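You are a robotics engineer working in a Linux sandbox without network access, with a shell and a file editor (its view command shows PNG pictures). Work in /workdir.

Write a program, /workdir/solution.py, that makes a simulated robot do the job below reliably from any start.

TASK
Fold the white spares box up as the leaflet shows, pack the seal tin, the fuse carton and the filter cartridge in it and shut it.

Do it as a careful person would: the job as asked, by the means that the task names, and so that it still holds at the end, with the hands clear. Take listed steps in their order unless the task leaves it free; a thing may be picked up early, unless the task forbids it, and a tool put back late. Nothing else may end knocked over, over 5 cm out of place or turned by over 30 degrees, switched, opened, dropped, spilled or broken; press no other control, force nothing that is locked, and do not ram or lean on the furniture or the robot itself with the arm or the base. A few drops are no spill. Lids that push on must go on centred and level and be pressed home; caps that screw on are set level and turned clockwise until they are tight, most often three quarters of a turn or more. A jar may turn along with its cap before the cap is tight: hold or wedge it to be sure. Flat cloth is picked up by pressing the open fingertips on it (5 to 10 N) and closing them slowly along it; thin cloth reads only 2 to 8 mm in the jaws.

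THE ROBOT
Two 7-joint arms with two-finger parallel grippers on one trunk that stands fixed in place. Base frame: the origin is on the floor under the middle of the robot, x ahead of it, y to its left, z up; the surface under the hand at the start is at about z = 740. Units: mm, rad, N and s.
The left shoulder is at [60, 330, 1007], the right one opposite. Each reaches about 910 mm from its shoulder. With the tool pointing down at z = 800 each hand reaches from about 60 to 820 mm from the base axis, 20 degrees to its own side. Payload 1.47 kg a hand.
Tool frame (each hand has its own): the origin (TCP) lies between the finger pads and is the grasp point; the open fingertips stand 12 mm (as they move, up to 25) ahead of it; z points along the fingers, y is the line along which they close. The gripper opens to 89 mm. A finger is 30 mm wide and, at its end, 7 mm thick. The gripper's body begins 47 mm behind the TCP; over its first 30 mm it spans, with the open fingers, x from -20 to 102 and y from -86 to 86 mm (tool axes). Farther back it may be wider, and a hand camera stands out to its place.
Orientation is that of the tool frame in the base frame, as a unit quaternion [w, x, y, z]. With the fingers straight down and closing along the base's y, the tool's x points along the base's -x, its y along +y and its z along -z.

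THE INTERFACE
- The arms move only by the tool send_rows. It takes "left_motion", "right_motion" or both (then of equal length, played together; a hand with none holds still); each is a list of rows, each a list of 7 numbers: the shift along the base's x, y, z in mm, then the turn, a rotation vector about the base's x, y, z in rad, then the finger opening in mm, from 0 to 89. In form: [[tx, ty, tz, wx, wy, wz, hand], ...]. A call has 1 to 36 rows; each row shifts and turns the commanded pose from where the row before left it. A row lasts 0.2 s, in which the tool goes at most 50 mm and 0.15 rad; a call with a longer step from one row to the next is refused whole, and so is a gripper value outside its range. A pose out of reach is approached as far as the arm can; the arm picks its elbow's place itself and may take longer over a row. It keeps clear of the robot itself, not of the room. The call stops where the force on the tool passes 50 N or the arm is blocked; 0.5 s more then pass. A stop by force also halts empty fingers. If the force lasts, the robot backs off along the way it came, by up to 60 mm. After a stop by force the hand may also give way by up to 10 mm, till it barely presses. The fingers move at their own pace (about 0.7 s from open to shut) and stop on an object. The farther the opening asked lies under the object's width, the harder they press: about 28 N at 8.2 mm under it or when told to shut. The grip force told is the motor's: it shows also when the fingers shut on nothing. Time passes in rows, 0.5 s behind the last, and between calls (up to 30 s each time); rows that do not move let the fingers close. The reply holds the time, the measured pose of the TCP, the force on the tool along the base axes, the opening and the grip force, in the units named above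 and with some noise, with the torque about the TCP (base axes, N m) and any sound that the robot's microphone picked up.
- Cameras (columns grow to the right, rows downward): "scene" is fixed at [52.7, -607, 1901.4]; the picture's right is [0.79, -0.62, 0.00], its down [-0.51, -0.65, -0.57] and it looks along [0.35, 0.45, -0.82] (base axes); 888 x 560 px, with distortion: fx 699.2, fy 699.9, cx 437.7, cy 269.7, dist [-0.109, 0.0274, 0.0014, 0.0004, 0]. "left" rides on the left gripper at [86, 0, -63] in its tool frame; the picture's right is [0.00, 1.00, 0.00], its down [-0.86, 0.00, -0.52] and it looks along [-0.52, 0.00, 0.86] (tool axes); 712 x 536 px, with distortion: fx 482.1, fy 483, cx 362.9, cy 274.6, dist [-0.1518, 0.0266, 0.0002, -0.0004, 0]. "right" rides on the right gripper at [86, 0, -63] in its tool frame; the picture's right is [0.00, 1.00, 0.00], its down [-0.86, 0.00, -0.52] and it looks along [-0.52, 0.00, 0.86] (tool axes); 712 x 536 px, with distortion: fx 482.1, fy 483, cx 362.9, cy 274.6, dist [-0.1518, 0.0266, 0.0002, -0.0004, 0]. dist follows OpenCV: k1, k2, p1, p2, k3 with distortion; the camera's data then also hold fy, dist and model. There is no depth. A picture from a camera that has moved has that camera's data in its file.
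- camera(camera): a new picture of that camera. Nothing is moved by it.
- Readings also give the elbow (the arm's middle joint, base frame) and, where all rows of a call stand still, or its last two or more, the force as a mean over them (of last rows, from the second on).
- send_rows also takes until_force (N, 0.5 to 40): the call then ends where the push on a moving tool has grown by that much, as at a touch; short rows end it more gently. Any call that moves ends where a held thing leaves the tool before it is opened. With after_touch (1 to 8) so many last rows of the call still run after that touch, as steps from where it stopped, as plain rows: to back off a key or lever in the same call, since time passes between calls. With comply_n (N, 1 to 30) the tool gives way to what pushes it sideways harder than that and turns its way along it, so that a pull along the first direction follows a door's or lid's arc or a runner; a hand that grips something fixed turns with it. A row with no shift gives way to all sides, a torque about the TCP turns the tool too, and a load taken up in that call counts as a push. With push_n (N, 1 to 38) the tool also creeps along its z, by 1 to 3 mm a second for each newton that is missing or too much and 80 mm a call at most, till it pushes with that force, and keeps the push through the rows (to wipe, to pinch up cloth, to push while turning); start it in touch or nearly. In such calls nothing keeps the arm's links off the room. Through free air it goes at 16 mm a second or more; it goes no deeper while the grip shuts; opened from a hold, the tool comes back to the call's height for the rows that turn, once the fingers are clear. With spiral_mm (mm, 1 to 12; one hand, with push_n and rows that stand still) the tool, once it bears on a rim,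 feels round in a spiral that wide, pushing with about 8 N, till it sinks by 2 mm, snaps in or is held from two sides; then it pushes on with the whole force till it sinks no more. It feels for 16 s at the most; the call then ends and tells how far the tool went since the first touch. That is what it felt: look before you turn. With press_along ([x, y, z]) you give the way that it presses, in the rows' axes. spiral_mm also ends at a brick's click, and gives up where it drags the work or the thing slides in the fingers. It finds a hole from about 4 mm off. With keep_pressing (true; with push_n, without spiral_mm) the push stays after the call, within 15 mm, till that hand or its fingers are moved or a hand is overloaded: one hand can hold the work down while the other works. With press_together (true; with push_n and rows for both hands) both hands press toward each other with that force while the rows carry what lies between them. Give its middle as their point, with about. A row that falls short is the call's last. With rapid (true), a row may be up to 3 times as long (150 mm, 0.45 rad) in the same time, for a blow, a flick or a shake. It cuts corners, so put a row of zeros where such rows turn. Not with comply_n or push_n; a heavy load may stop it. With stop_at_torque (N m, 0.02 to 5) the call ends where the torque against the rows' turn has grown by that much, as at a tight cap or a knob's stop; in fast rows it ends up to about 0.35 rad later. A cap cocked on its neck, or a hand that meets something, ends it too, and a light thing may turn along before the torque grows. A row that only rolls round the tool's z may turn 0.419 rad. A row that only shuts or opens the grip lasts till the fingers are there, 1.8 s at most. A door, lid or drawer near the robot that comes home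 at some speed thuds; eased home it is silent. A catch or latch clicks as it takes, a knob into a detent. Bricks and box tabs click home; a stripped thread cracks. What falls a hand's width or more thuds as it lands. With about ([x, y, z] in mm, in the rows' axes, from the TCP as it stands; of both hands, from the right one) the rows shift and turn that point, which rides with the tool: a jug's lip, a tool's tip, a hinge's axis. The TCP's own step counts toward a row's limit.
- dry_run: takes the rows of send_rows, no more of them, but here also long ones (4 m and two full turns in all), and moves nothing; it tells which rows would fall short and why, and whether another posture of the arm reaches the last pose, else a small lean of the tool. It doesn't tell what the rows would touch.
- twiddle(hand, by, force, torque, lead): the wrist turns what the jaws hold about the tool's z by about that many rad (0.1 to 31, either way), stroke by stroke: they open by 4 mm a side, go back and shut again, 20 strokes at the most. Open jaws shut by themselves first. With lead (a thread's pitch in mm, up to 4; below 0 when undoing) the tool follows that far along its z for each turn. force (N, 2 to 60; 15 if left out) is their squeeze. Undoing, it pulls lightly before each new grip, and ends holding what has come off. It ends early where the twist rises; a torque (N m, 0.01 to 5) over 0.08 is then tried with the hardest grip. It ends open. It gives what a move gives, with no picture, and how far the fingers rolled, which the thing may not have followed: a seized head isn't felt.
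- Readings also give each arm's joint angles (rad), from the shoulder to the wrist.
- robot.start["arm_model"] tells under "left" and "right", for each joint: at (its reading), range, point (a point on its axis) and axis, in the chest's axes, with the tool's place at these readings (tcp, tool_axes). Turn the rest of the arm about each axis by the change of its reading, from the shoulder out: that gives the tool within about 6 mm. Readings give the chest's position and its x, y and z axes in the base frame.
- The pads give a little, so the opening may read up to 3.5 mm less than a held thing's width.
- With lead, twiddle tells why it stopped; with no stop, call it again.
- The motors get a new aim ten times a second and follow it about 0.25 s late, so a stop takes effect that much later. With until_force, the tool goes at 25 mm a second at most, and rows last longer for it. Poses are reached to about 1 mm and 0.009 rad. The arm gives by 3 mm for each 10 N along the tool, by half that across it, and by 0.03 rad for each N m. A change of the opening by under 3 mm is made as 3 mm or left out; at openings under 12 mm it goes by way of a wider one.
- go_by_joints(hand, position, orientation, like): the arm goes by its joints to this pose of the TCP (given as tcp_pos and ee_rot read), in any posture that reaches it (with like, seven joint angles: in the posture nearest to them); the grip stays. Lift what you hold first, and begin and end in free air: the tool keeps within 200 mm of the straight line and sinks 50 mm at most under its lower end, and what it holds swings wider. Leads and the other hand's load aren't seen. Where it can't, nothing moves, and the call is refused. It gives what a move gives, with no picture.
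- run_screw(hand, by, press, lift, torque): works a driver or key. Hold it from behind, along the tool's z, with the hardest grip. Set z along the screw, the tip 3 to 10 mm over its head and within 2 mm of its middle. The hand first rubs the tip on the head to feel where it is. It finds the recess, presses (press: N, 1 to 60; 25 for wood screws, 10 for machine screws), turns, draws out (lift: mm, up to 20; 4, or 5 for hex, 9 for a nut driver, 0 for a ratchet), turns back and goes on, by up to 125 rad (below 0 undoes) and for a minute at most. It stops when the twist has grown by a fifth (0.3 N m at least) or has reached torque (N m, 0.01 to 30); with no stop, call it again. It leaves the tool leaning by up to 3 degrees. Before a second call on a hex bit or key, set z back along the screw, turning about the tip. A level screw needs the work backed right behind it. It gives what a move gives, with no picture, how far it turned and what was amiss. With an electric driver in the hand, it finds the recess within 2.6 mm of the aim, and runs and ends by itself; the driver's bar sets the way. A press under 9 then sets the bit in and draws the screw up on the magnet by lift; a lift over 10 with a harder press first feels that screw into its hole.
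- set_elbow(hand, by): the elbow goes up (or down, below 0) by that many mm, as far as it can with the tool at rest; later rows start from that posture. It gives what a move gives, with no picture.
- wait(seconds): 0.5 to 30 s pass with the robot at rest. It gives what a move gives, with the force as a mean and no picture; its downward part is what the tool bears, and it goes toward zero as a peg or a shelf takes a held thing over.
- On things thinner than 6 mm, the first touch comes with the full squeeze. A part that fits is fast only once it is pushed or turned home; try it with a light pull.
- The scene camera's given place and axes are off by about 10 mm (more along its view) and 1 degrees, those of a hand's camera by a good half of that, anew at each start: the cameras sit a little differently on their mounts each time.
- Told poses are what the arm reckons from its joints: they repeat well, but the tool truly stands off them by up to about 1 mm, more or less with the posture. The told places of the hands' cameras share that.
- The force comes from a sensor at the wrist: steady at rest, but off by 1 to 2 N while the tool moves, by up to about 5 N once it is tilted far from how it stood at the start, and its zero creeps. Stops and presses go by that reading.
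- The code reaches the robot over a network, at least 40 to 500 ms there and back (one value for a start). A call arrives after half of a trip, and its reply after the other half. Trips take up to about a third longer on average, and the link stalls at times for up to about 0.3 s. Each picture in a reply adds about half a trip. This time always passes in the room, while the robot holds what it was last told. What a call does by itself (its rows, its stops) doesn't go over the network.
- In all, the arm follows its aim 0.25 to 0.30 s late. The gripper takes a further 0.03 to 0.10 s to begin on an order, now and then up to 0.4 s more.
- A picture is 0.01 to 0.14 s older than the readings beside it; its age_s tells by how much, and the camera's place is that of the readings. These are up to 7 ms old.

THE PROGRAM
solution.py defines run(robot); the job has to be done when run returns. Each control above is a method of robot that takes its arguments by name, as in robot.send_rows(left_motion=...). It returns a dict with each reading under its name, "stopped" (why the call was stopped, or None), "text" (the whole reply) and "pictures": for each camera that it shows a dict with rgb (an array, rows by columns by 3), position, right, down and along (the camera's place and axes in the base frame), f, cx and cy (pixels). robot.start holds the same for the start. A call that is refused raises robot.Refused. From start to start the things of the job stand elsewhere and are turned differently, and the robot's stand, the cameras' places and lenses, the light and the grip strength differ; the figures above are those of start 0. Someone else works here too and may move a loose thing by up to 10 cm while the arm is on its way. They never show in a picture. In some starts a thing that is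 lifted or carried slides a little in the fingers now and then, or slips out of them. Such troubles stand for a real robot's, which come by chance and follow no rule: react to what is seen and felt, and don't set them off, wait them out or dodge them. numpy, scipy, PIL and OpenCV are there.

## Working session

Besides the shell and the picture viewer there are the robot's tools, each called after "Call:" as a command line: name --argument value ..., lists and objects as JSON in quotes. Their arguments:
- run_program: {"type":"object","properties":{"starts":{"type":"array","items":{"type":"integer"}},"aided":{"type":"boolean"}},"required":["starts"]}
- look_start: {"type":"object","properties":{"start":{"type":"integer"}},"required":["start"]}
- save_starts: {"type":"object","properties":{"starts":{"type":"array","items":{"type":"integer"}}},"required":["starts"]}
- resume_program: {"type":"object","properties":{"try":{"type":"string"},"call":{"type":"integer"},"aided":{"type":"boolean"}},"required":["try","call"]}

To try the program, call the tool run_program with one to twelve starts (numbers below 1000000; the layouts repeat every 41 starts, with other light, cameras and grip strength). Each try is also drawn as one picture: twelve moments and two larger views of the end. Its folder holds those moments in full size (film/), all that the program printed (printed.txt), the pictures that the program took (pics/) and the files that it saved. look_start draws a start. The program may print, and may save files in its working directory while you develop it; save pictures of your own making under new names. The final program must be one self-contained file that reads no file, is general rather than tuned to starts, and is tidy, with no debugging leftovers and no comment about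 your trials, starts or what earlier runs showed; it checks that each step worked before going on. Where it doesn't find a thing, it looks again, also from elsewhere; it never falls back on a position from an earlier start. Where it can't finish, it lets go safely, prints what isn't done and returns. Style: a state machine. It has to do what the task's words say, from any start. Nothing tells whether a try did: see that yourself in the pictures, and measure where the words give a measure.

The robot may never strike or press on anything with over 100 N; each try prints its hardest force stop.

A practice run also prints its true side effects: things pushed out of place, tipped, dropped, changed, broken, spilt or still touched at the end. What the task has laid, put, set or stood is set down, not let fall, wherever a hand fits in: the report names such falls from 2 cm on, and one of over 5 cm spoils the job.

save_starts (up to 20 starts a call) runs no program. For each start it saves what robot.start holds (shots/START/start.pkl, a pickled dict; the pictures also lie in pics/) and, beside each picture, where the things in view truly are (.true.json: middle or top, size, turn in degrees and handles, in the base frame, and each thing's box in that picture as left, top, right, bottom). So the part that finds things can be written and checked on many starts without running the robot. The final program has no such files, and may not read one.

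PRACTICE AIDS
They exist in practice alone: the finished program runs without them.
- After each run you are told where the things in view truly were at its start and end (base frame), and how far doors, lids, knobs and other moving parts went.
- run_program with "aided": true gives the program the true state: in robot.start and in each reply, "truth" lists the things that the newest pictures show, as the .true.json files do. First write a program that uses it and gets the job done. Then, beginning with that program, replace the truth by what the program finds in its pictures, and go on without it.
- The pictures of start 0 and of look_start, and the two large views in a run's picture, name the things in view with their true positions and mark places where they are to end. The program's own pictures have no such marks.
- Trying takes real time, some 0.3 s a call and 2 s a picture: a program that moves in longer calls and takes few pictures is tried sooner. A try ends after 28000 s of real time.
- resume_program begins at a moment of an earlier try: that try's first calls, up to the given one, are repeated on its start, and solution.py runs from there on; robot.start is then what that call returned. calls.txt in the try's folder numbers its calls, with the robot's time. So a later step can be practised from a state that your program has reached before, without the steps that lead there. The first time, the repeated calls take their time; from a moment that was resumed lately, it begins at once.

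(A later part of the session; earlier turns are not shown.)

View /workdir/tmp/scenes0.png

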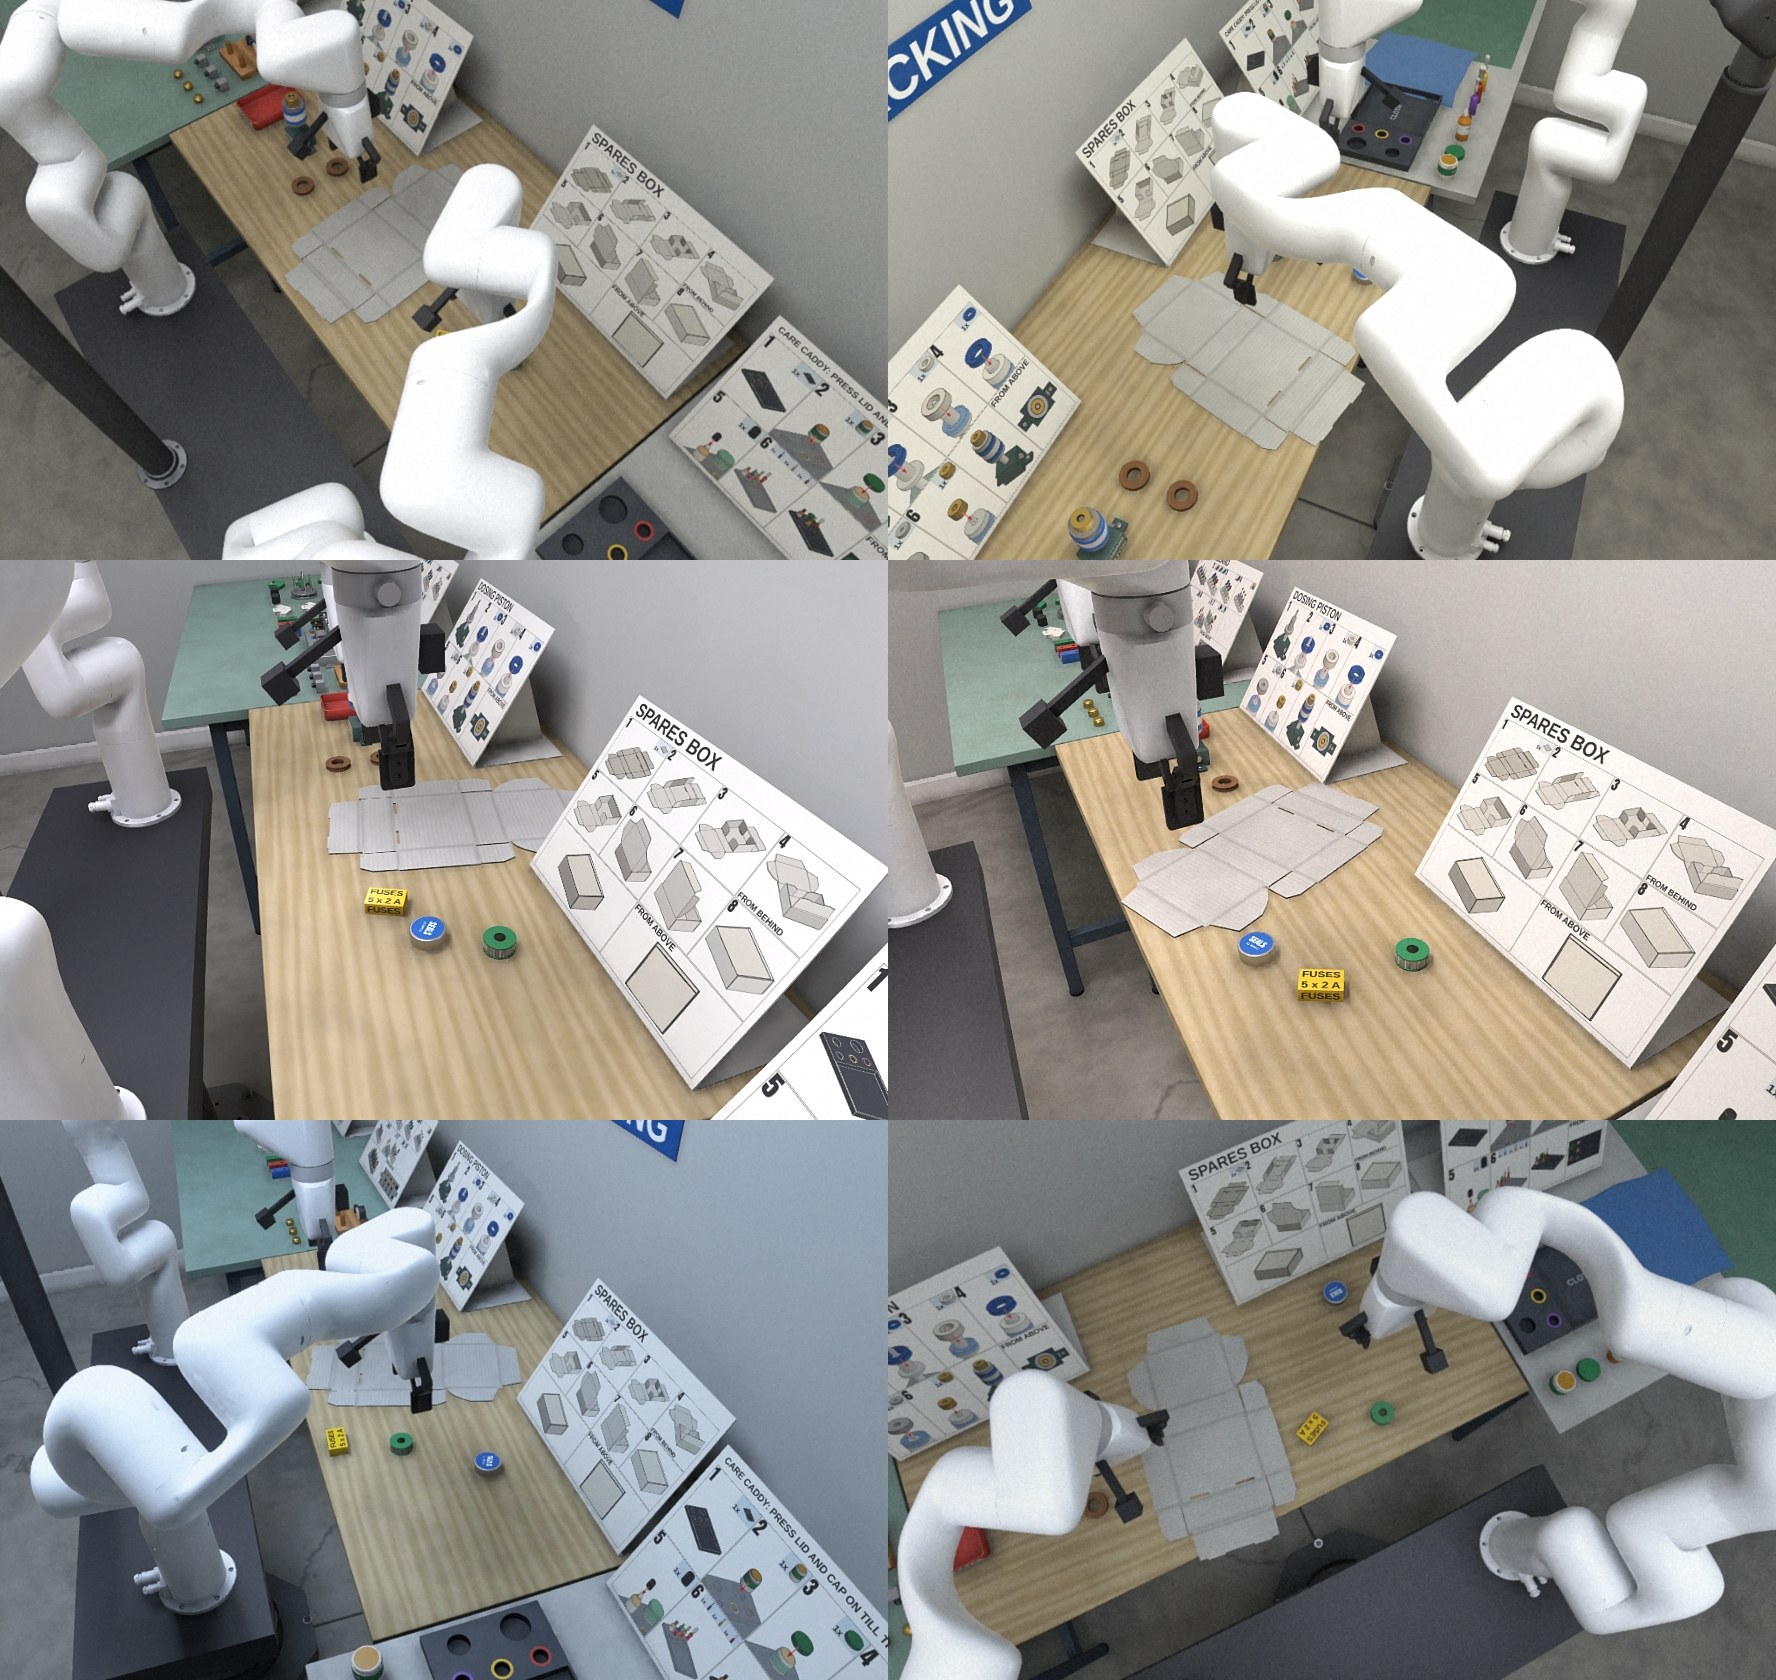

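View /workdir/tmp/scenes6.png

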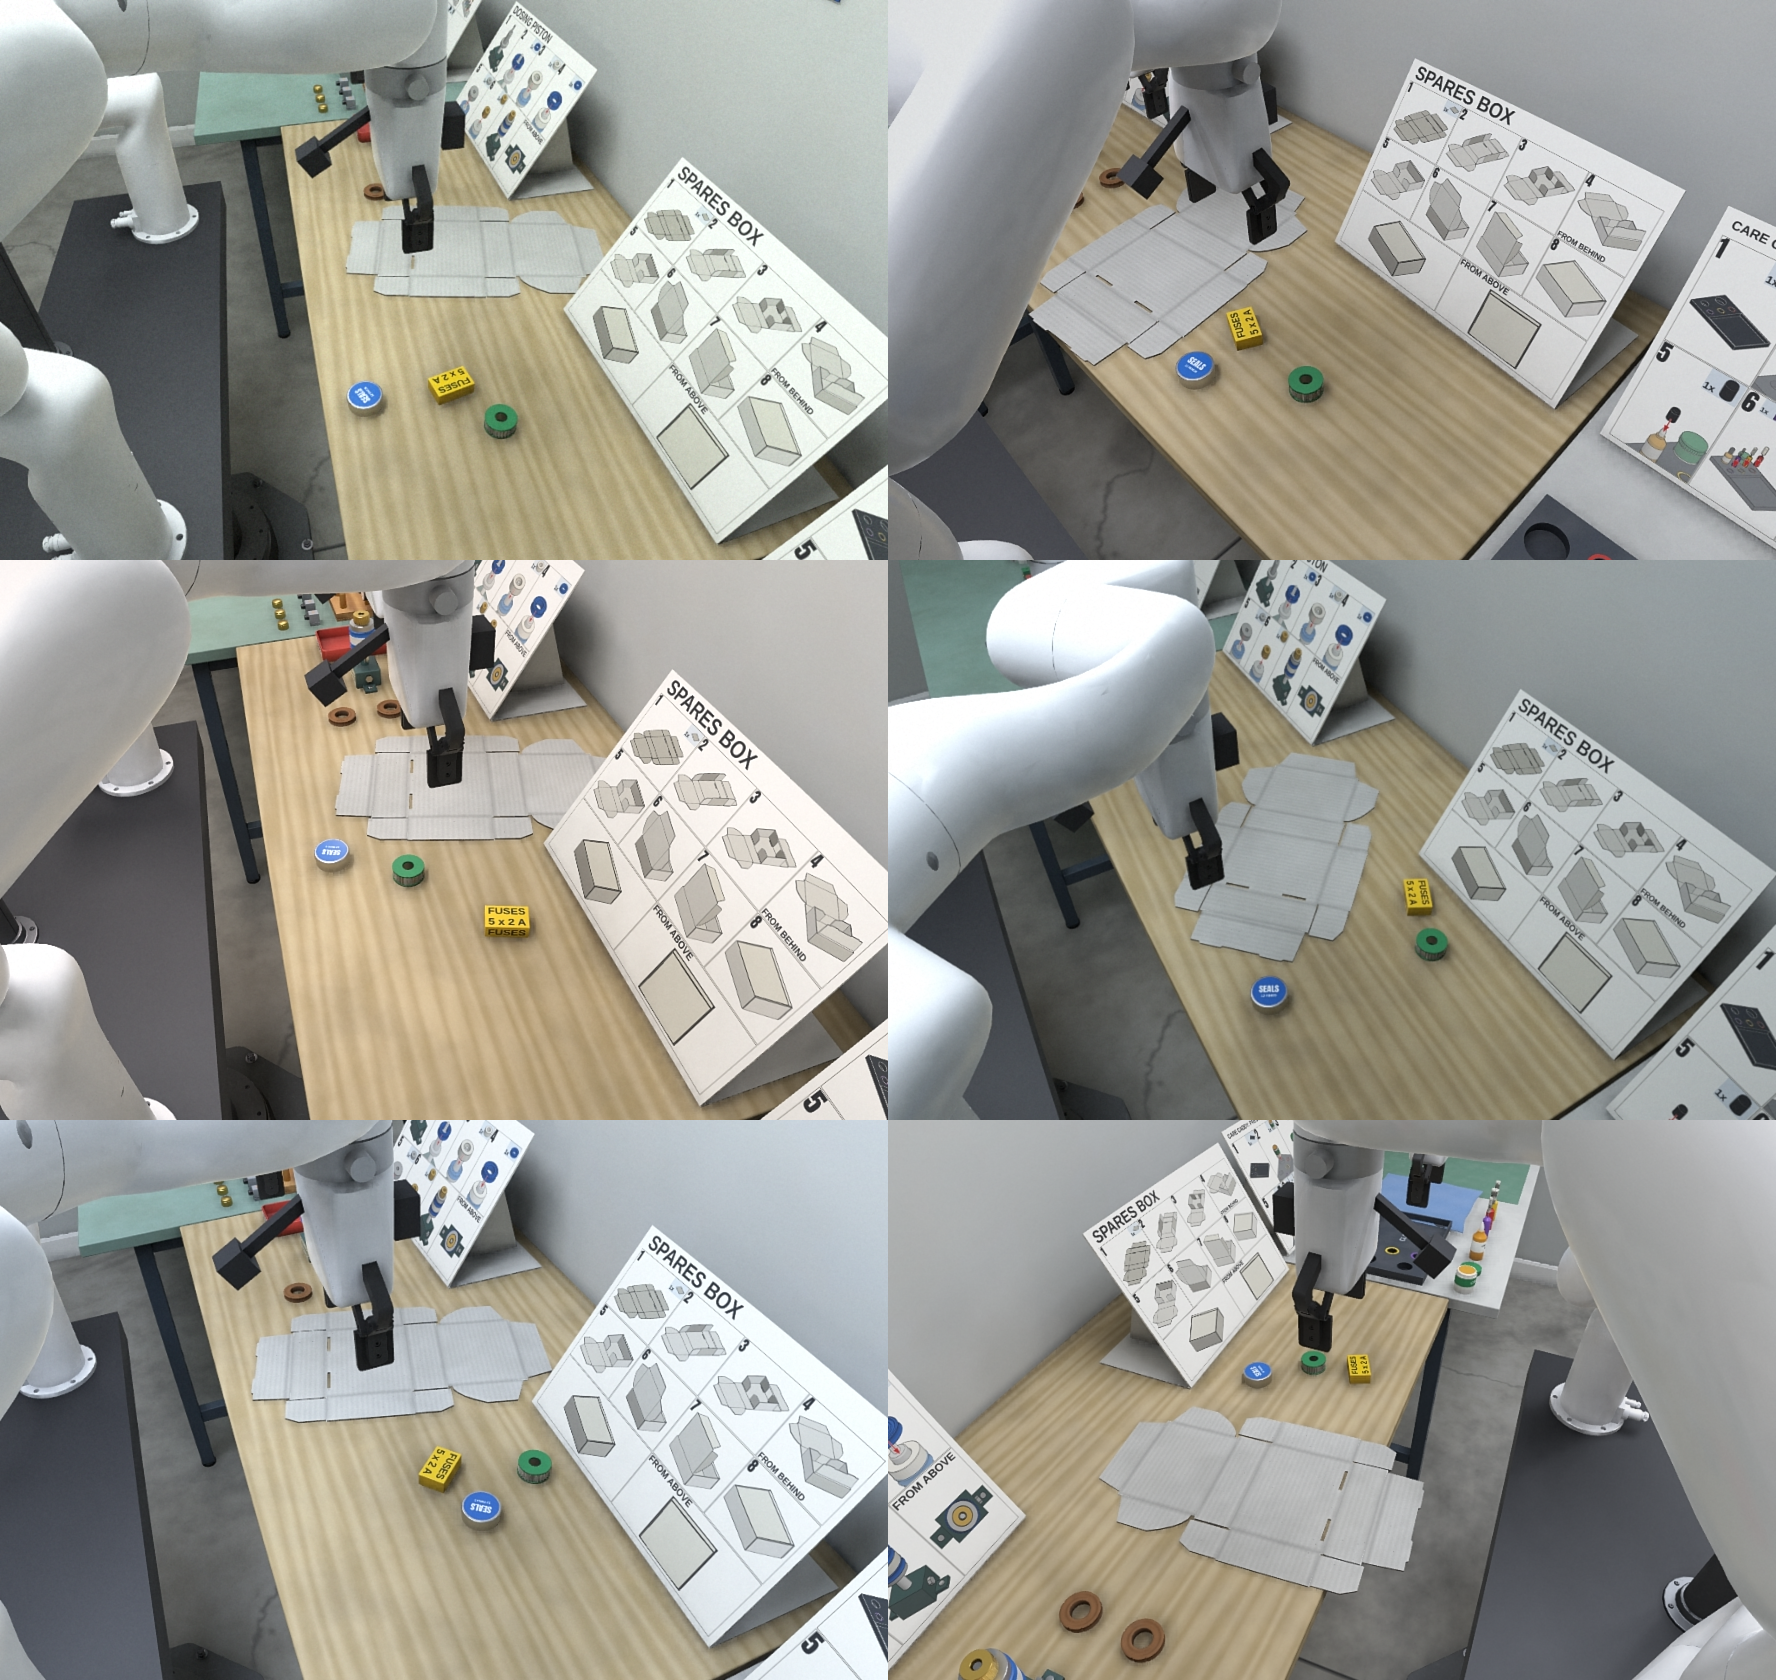

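View /workdir/tmp/scenes18.png

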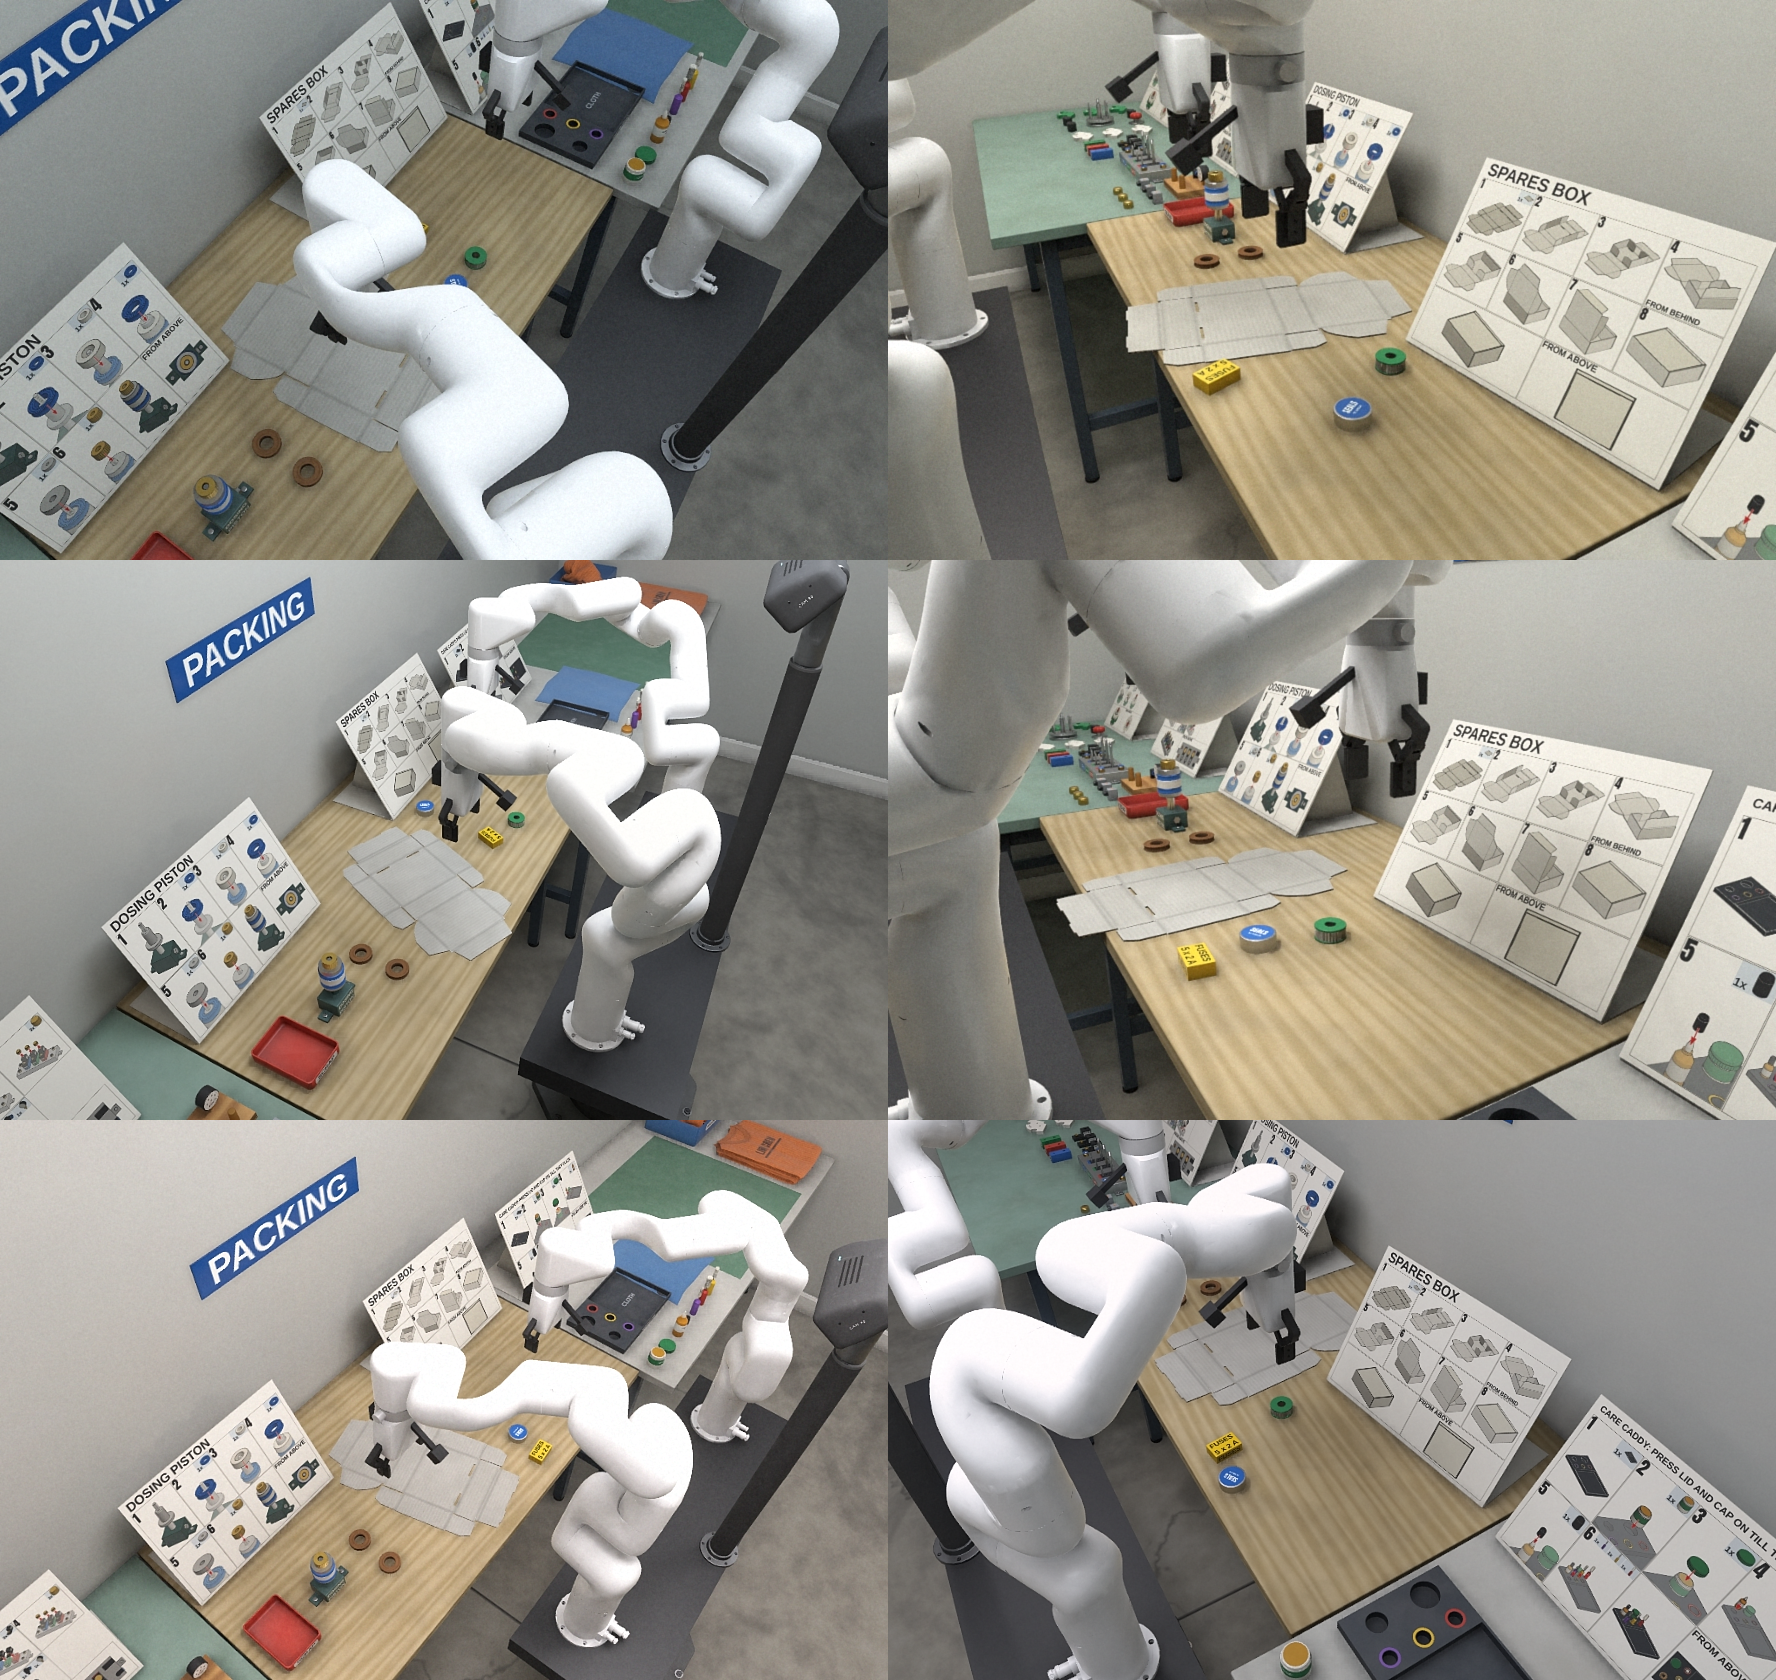

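```bash
cd /workdir; cat shots/4/pics/000_right.true.json | python3 -c "
import json,sys
for t in json.load(sys.stdin)['things']:
    if 'white' not in t['name']: print(t)
"
python3 - <<'E'
import json
for i in range(30):
    T={}
    for c in ['scene','left','right']:
        for t in json.load(open(f'shots/{i}/pics/000_{c}.true.json'))['things']: T[t['name']]=t
    for n in T:
        if 'white' not in n and n not in ['seal tin','fuse carton','filter cartridge']: print(i,T[n])
E
python3 -c "
import pickle
from PIL import Image
s=pickle.load(open('shots/3/start.pkl','rb'))
Image.fromarray(s['pictures']['scene']['rgb']).crop((510,120,888,520)).resize((378*4,400*4),Image.LANCZOS).save('tmp/leaf.png')"
```

```text
{'name': 'seal tin', 'centre': [595.0, -245.0, 750.0], 'size': [50.0, 50.0, 20.0], 'yaw': -118.0, 'tilt': 0, 'foot_top_z': [740.0, 760.0], 'box': [368, 286, 429, 347]}
{'name': 'fuse carton', 'centre': [344.0, -96.0, 750.0], 'size': [56.0, 36.0, 20.0], 'yaw': 85.0, 'tilt': 0, 'foot_top_z': [740.0, 760.0], 'box': [589, -18, 694, 28]}
{'name': 'filter cartridge', 'centre': [460.0, -141.0, 750.0], 'size': [44.0, 42.0, 20.0], 'yaw': -129.0, 'tilt': 0, 'foot_top_z': [740.0, 760.0], 'box': [515, 124, 586, 193]}
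{'name': 'box leaflet', 'centre': [821.0, -294.0, 873.0], 'size': [420.0, 193.0, 265.0], 'yaw': -90.0, 'tilt': 0, 'foot_top_z': [740.0, 1005.0], 'box': [127, 412, 578, 569]}
2 {'name': 'worn seal', 'centre': [422.0, 388.0, 745.0], 'size': [50.0, 48.0, 11.0], 'yaw': 90.0, 'tilt': 0, 'foot_top_z': [740.0, 751.0]}
3 {'name': 'worn seal', 'centre': [522.0, 438.0, 745.0], 'size': [50.0, 48.0, 11.0], 'yaw': 90.0, 'tilt': 0, 'foot_top_z': [740.0, 751.0]}
3 {'name': 'knurled piston nut', 'centre': [592.0, 563.0, 872.0], 'size': [30.0, 29.0, 16.0], 'yaw': -90.0, 'tilt': 0, 'foot_top_z': [864.0, 880.0]}
3 {'name': 'follower plate', 'centre': [592.0, 563.0, 858.0], 'size': [46.0, 44.0, 11.0], 'yaw': 90.0, 'tilt': 0, 'foot_top_z': [853.0, 864.0]}
4 {'name': 'box leaflet', 'centre': [821.0, -294.0, 873.0], 'size': [420.0, 193.0, 265.0], 'yaw': -90.0, 'tilt': 0, 'foot_top_z': [740.0, 1005.0], 'box': [127, 412, 578, 569]}
5 {'name': 'worn seal', 'centre': [562.0, 338.0, 745.0], 'size': [50.0, 48.0, 11.0], 'yaw': 90.0, 'tilt': 0, 'foot_top_z': [740.0, 751.0]}
6 {'name': 'knurled piston nut', 'centre': [542.0, 463.0, 872.0], 'size': [30.0, 29.0, 16.0], 'yaw': -90.0, 'tilt': 0, 'foot_top_z': [864.0, 880.0]}
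6 {'name': 'worn seal', 'centre': [472.0, 338.0, 745.0], 'size': [50.0, 48.0, 11.0], 'yaw': 90.0, 'tilt': 0, 'foot_top_z': [740.0, 751.0]}
6 {'name': 'follower plate', 'centre': [542.0, 463.0, 858.0], 'size': [46.0, 44.0, 11.0], 'yaw': 90.0, 'tilt': 0, 'foot_top_z': [853.0, 864.0]}
6 {'name': 'new seal', 'centre': [542.0, 463.0, 847.0], 'size': [50.0, 48.0, 11.0], 'yaw': 90.0, 'tilt': 0, 'foot_top_z': [842.0, 853.0]}
7 {'name': 'worn seal', 'centre': [562.0, 388.0, 745.0], 'size': [50.0, 48.0, 11.0], 'yaw': 90.0, 'tilt': 0, 'foot_top_z': [740.0, 751.0]}
8 {'name': 'worn seal', 'centre': [422.0, 388.0, 745.0], 'size': [50.0, 48.0, 11.0], 'yaw': 90.0, 'tilt': 0, 'foot_top_z': [740.0, 751.0]}
9 {'name': 'worn seal', 'centre': [522.0, 288.0, 745.0], 'size': [50.0, 48.0, 11.0], 'yaw': 90.0, 'tilt': 0, 'foot_top_z': [740.0, 751.0]}
9 {'name': 'knurled piston nut', 'centre': [592.0, 413.0, 872.0], 'size': [30.0, 29.0, 16.0], 'yaw': -90.0, 'tilt': 0, 'foot_top_z': [864.0, 880.0]}
10 {'name': 'worn seal', 'centre': [472.0, 388.0, 745.0], 'size': [50.0, 48.0, 11.0], 'yaw': 90.0, 'tilt': 0, 'foot_top_z': [740.0, 751.0]}
10 {'name': 'follower plate', 'centre': [542.0, 513.0, 858.0], 'size': [46.0, 44.0, 11.0], 'yaw': 90.0, 'tilt': 0, 'foot_top_z': [853.0, 864.0]}
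11 {'name': 'grease tub', 'centre': [332.0, -620.0, 764.0], 'size': [44.0, 44.0, 48.0], 'yaw': -90.0, 'tilt': 0, 'foot_top_z': [740.0, 788.0], 'box': [-12, 25, 67, 97]}
12 {'name': 'box leaflet', 'centre': [700.0, -293.0, 873.0], 'size': [420.0, 193.0, 265.0], 'yaw': -91.0, 'tilt': 0, 'foot_top_z': [740.0, 1005.0], 'box': [-9, 314, 599, 568]}
12 {'name': 'worn seal', 'centre': [372.0, 338.0, 745.0], 'size': [50.0, 48.0, 11.0], 'yaw': 90.0, 'tilt': 0, 'foot_top_z': [740.0, 751.0]}
12 {'name': 'new seal', 'centre': [442.0, 463.0, 847.0], 'size': [50.0, 48.0, 11.0], 'yaw': 90.0, 'tilt': 0, 'foot_top_z': [842.0, 853.0]}
14 {'name': 'worn seal', 'centre': [572.0, 338.0, 745.0], 'size': [50.0, 48.0, 11.0], 'yaw': 90.0, 'tilt': 0, 'foot_top_z': [740.0, 751.0]}
15 {'name': 'knurled piston nut', 'centre': [492.0, 413.0, 872.0], 'size': [30.0, 29.0, 16.0], 'yaw': -90.0, 'tilt': 0, 'foot_top_z': [864.0, 880.0]}
15 {'name': 'follower plate', 'centre': [492.0, 413.0, 858.0], 'size': [46.0, 44.0, 11.0], 'yaw': 90.0, 'tilt': 0, 'foot_top_z': [853.0, 864.0]}
15 {'name': 'worn seal', 'centre': [512.0, 288.0, 745.0], 'size': [50.0, 48.0, 11.0], 'yaw': 90.0, 'tilt': 0, 'foot_top_z': [740.0, 751.0]}
15 {'name': 'new seal', 'centre': [492.0, 413.0, 847.0], 'size': [50.0, 48.0, 11.0], 'yaw': 90.0, 'tilt': 0, 'foot_top_z': [842.0, 853.0]}
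15 {'name': 'guide ring', 'centre': [492.0, 413.0, 834.0], 'size': [49.0, 47.0, 16.0], 'yaw': 90.0, 'tilt': 0, 'foot_top_z': [826.0, 842.0]}
16 {'name': 'box leaflet', 'centre': [771.0, -244.0, 873.0], 'size': [420.0, 193.0, 265.0], 'yaw': -90.0, 'tilt': 0, 'foot_top_z': [740.0, 1005.0], 'box': [173, 300, 745, 571]}
17 {'name': 'box leaflet', 'centre': [754.0, -222.0, 873.0], 'size': [420.0, 193.0, 265.0], 'yaw': -90.0, 'tilt': 0, 'foot_top_z': [740.0, 1005.0], 'box': [-15, 253, 687, 558]}
17 {'name': 'worn seal', 'centre': [422.0, 388.0, 745.0], 'size': [50.0, 48.0, 11.0], 'yaw': 90.0, 'tilt': 0, 'foot_top_z': [740.0, 751.0]}
17 {'name': 'knurled piston nut', 'centre': [492.0, 513.0, 872.0], 'size': [30.0, 29.0, 16.0], 'yaw': -90.0, 'tilt': 0, 'foot_top_z': [864.0, 880.0]}
17 {'name': 'follower plate', 'centre': [492.0, 513.0, 858.0], 'size': [46.0, 44.0, 11.0], 'yaw': 90.0, 'tilt': 0, 'foot_top_z': [853.0, 864.0]}
17 {'name': 'new seal', 'centre': [492.0, 513.0, 847.0], 'size': [50.0, 48.0, 11.0], 'yaw': 90.0, 'tilt': 0, 'foot_top_z': [842.0, 853.0]}
18 {'name': 'worn seal', 'centre': [422.0, 388.0, 745.0], 'size': [50.0, 48.0, 11.0], 'yaw': 90.0, 'tilt': 0, 'foot_top_z': [740.0, 751.0]}
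18 {'name': 'knurled piston nut', 'centre': [492.0, 513.0, 872.0], 'size': [30.0, 29.0, 16.0], 'yaw': -90.0, 'tilt': 0, 'foot_top_z': [864.0, 880.0]}
20 {'name': 'box leaflet', 'centre': [821.0, -244.0, 873.0], 'size': [420.0, 193.0, 265.0], 'yaw': -90.0, 'tilt': 0, 'foot_top_z': [740.0, 1005.0], 'box': [111, 304, 674, 566]}
20 {'name': 'worn seal', 'centre': [472.0, 388.0, 745.0], 'size': [50.0, 48.0, 11.0], 'yaw': 90.0, 'tilt': 0, 'foot_top_z': [740.0, 751.0]}
21 {'name': 'box leaflet', 'centre': [749.0, -278.0, 873.0], 'size': [420.0, 193.0, 265.0], 'yaw': -87.0, 'tilt': 0, 'foot_top_z': [740.0, 1005.0], 'box': [10, 292, 627, 565]}
22 {'name': 'knurled piston nut', 'centre': [542.0, 613.0, 872.0], 'size': [30.0, 29.0, 16.0], 'yaw': -90.0, 'tilt': 0, 'foot_top_z': [864.0, 880.0]}
22 {'name': 'follower plate', 'centre': [542.0, 613.0, 858.0], 'size': [46.0, 44.0, 11.0], 'yaw': 90.0, 'tilt': 0, 'foot_top_z': [853.0, 864.0]}
22 {'name': 'new seal', 'centre': [542.0, 613.0, 820.0], 'size': [50.0, 48.0, 11.0], 'yaw': 90.0, 'tilt': 0, 'foot_top_z': [815.0, 826.0]}
22 {'name': 'guide ring', 'centre': [542.0, 613.0, 834.0], 'size': [49.0, 47.0, 16.0], 'yaw': 90.0, 'tilt': 0, 'foot_top_z': [826.0, 842.0]}
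22 {'name': 'worn seal', 'centre': [562.0, 488.0, 745.0], 'size': [50.0, 48.0, 11.0], 'yaw': 90.0, 'tilt': 0, 'foot_top_z': [740.0, 751.0]}
23 {'name': 'box leaflet', 'centre': [763.0, -165.0, 873.0], 'size': [420.0, 193.0, 265.0], 'yaw': -81.0, 'tilt': 0, 'foot_top_z': [740.0, 1005.0], 'box': [58, 330, 561, 571]}
23 {'name': 'worn seal', 'centre': [472.0, 438.0, 745.0], 'size': [50.0, 48.0, 11.0], 'yaw': 90.0, 'tilt': 0, 'foot_top_z': [740.0, 751.0]}
25 {'name': 'worn seal', 'centre': [522.0, 438.0, 745.0], 'size': [50.0, 48.0, 11.0], 'yaw': 90.0, 'tilt': 0, 'foot_top_z': [740.0, 751.0]}
26 {'name': 'worn seal', 'centre': [522.0, 288.0, 745.0], 'size': [50.0, 48.0, 11.0], 'yaw': 90.0, 'tilt': 0, 'foot_top_z': [740.0, 751.0]}
28 {'name': 'box leaflet', 'centre': [839.0, -216.0, 873.0], 'size': [420.0, 193.0, 265.0], 'yaw': -85.0, 'tilt': 0, 'foot_top_z': [740.0, 1005.0], 'box': [141, 373, 631, 569]}
28 {'name': 'worn seal', 'centre': [522.0, 388.0, 745.0], 'size': [50.0, 48.0, 11.0], 'yaw': 90.0, 'tilt': 0, 'foot_top_z': [740.0, 751.0]}
29 {'name': 'box leaflet', 'centre': [812.0, -177.0, 873.0], 'size': [420.0, 193.0, 265.0], 'yaw': -91.0, 'tilt': 0, 'foot_top_z': [740.0, 1005.0], 'box': [156, 288, 745, 570]}
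```

View /workdir/tmp/leaf.png

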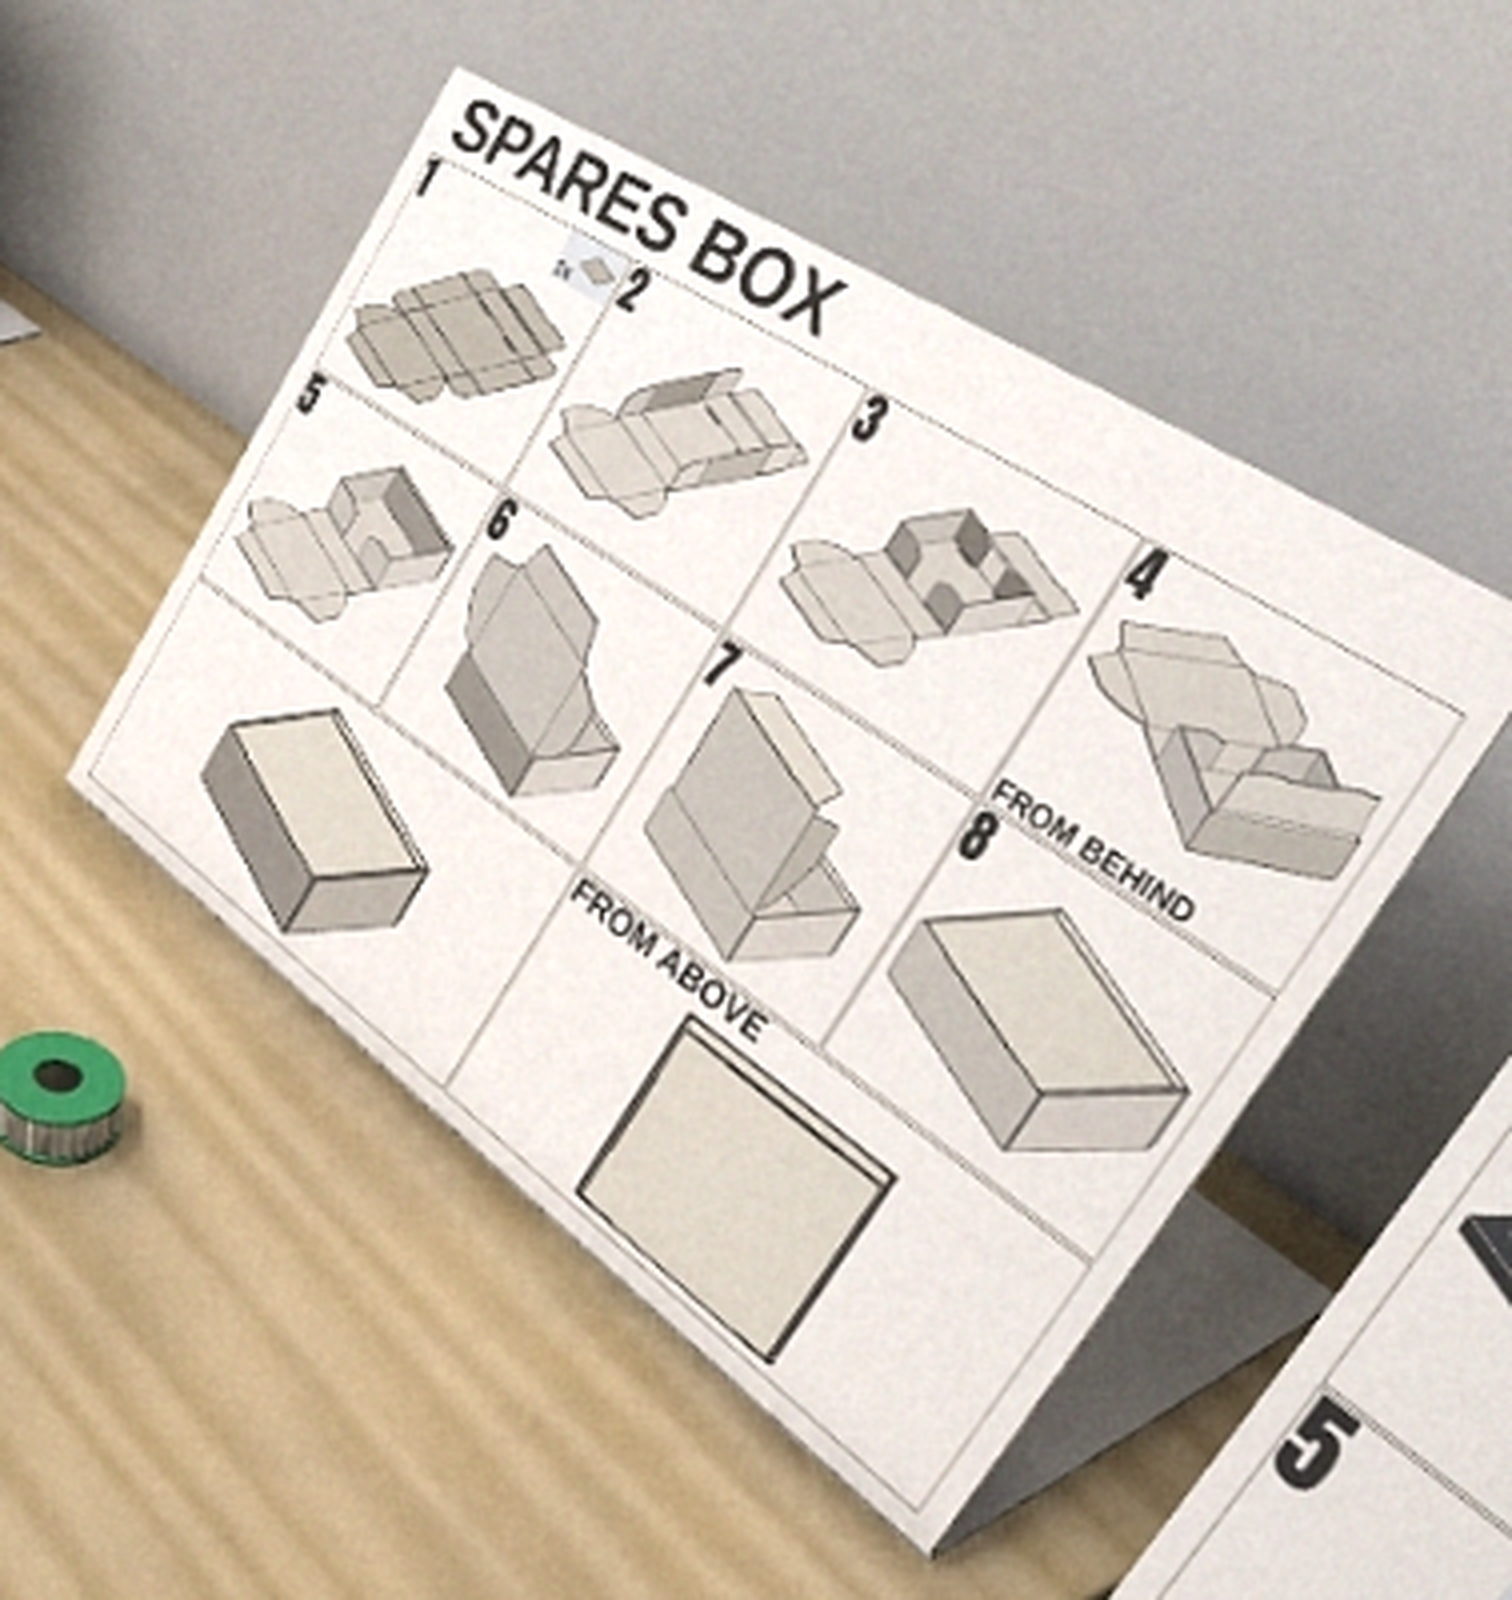

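```bash
cd /workdir; mkdir -p dev; cat > dev/lib.py <<'E'
import time, json, pickle
import numpy as np
import cv2
from scipy.spatial.transform import Rotation as Rot, Slerp

def q2R(q): return Rot.from_quat([q[1],q[2],q[3],q[0]]).as_matrix()
def R2q(R):
    x,y,z,w=Rot.from_matrix(R).as_quat(); return [w,x,y,z]
def rot(axis,deg):
    a=np.array(axis,float); return Rot.from_rotvec(a/np.linalg.norm(a)*np.radians(deg)).as_matrix()
X,Y,Z=np.eye(3)
DOWN=np.array([[-1,0,0],[0,1,0],[0,0,-1.]])
V=lambda *a: np.array(a,float)

class Bot:
    def __init__(s,robot):
        s.r=robot; s.last=robot.start; s.n=0
        s.cmd={}; s.grip={}
        for h in ('left','right'):
            s.sync(h); s.grip[h]=min(89,max(0,s.last[h+'_width']))
    def pose(s,h): return np.array(s.last[h+'_tcp_pos'],float),q2R(s.last[h+'_ee_rot'])
    def sync(s,h): s.cmd[h]=s.pose(h)
    def force(s,h): return np.array(s.last[h+'_wrist_force'],float)
    def take(s,r):
        s.last={**s.last,**r}; s.n+=1
        return r
    def cam(s,c):
        r=s.r.camera(camera=c); s.n+=1
        if 'truth' in r: s.last['truth']=r['truth']
        return r['pictures'][c]
    def rows(s,h,pts,n_each):
        p0,R0=s.cmd[h]; g0=s.grip[h]; out=[]
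        for (p,R,g),n in zip(pts,n_each):
            w=Rot.from_matrix(R@R0.T).as_rotvec()
            for i in range(n): out.append([*((p-p0)/n),*(w/n),g])
            p0,R0=p,R
        return [[float(v) for v in r] for r in out]
    def move(s,step=40,turn=0.13,hold=0,left=None,right=None,**kw):
        """left/right: list of (p,R,g) waypoints (None keeps)"""
        plan={}
        for h,w in (('left',left),('right',right)):
            if w is None: continue
            if isinstance(w,tuple): w=[w]
            p0,R0=s.cmd[h]; g0=s.grip[h]; L=[]
            for p,R,g in w:
                p=p0 if p is None else np.array(p,float); R=R0 if R is None else R; g=g0 if g is None else g
                n=max(1,int(np.ceil(max(np.linalg.norm(p-p0)/step,Rot.from_matrix(R@R0.T).magnitude()/turn)-1e-6)))
                L.append((p,R,g,n)); p0,R0,g0=p,R,g
            plan[h]=L
        m=max(len(L) for L in plan.values())
        for L in plan.values():
            while len(L)<m: L.append((*L[-1][:3],1))
        ns=[max(L[i][3] for L in plan.values()) for i in range(m)]
        rows={h:s.rows(h,[w[:3] for w in L],ns) for h,L in plan.items()}
        for h in rows: rows[h]+=[[0,0,0,0,0,0,rows[h][-1][6]]]*hold
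        N=len(next(iter(rows.values())))
        for i in range(0,N,36):
            r=s.take(s.r.send_rows(**{h+'_motion':rows[h][i:i+36] for h in rows},**kw))
            if r['stopped']:
                for h in rows: s.sync(h); s.grip[h]=rows[h][min(N,i+36)-1][6]
                return r
        for h,L in plan.items():
            s.cmd[h]=L[-1][:2]; s.grip[h]=L[-1][2]
        return r
E
cat > dev/mk.sh <<'E'
#!/bin/bash
cd /workdir; cat dev/lib.py "$@" > solution.py
E
chmod +x dev/mk.sh
cat > dev/e1.py <<'E'
def run(robot):
    b=Bot(robot)
    print([m for m in dir(robot) if not m.startswith('_')])
    r=b.move(right=(V(450,-250,1000),rot(Y,-30)@DOWN,None))
    print(r['text']); print(r.keys(), r['pictures'].keys())
    r=b.move(left=(V(430,150,1020),rot(Y,31)@DOWN,None))
    print(r['text'])
    b.cam('left')
    r=b.move(left=(V(600,150,950),rot(Y,31)@DOWN,None))
    b.cam('left')
    r=b.move(left=(V(330,150,950),rot(Y,31)@DOWN,None))
    b.cam('left')
    b.cam('right')
    r=b.move(right=(V(560,-150,950),rot(Y,-30)@DOWN,0))
    b.cam('right')
    r=b.move(right=(V(560,-330,950),rot(Y,-30)@DOWN,0))
    b.cam('right')
    b.cam('scene')
    for t in b.last['truth']: print(t)
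E
dev/mk.sh dev/e1.py
```

```text
(no output)
```

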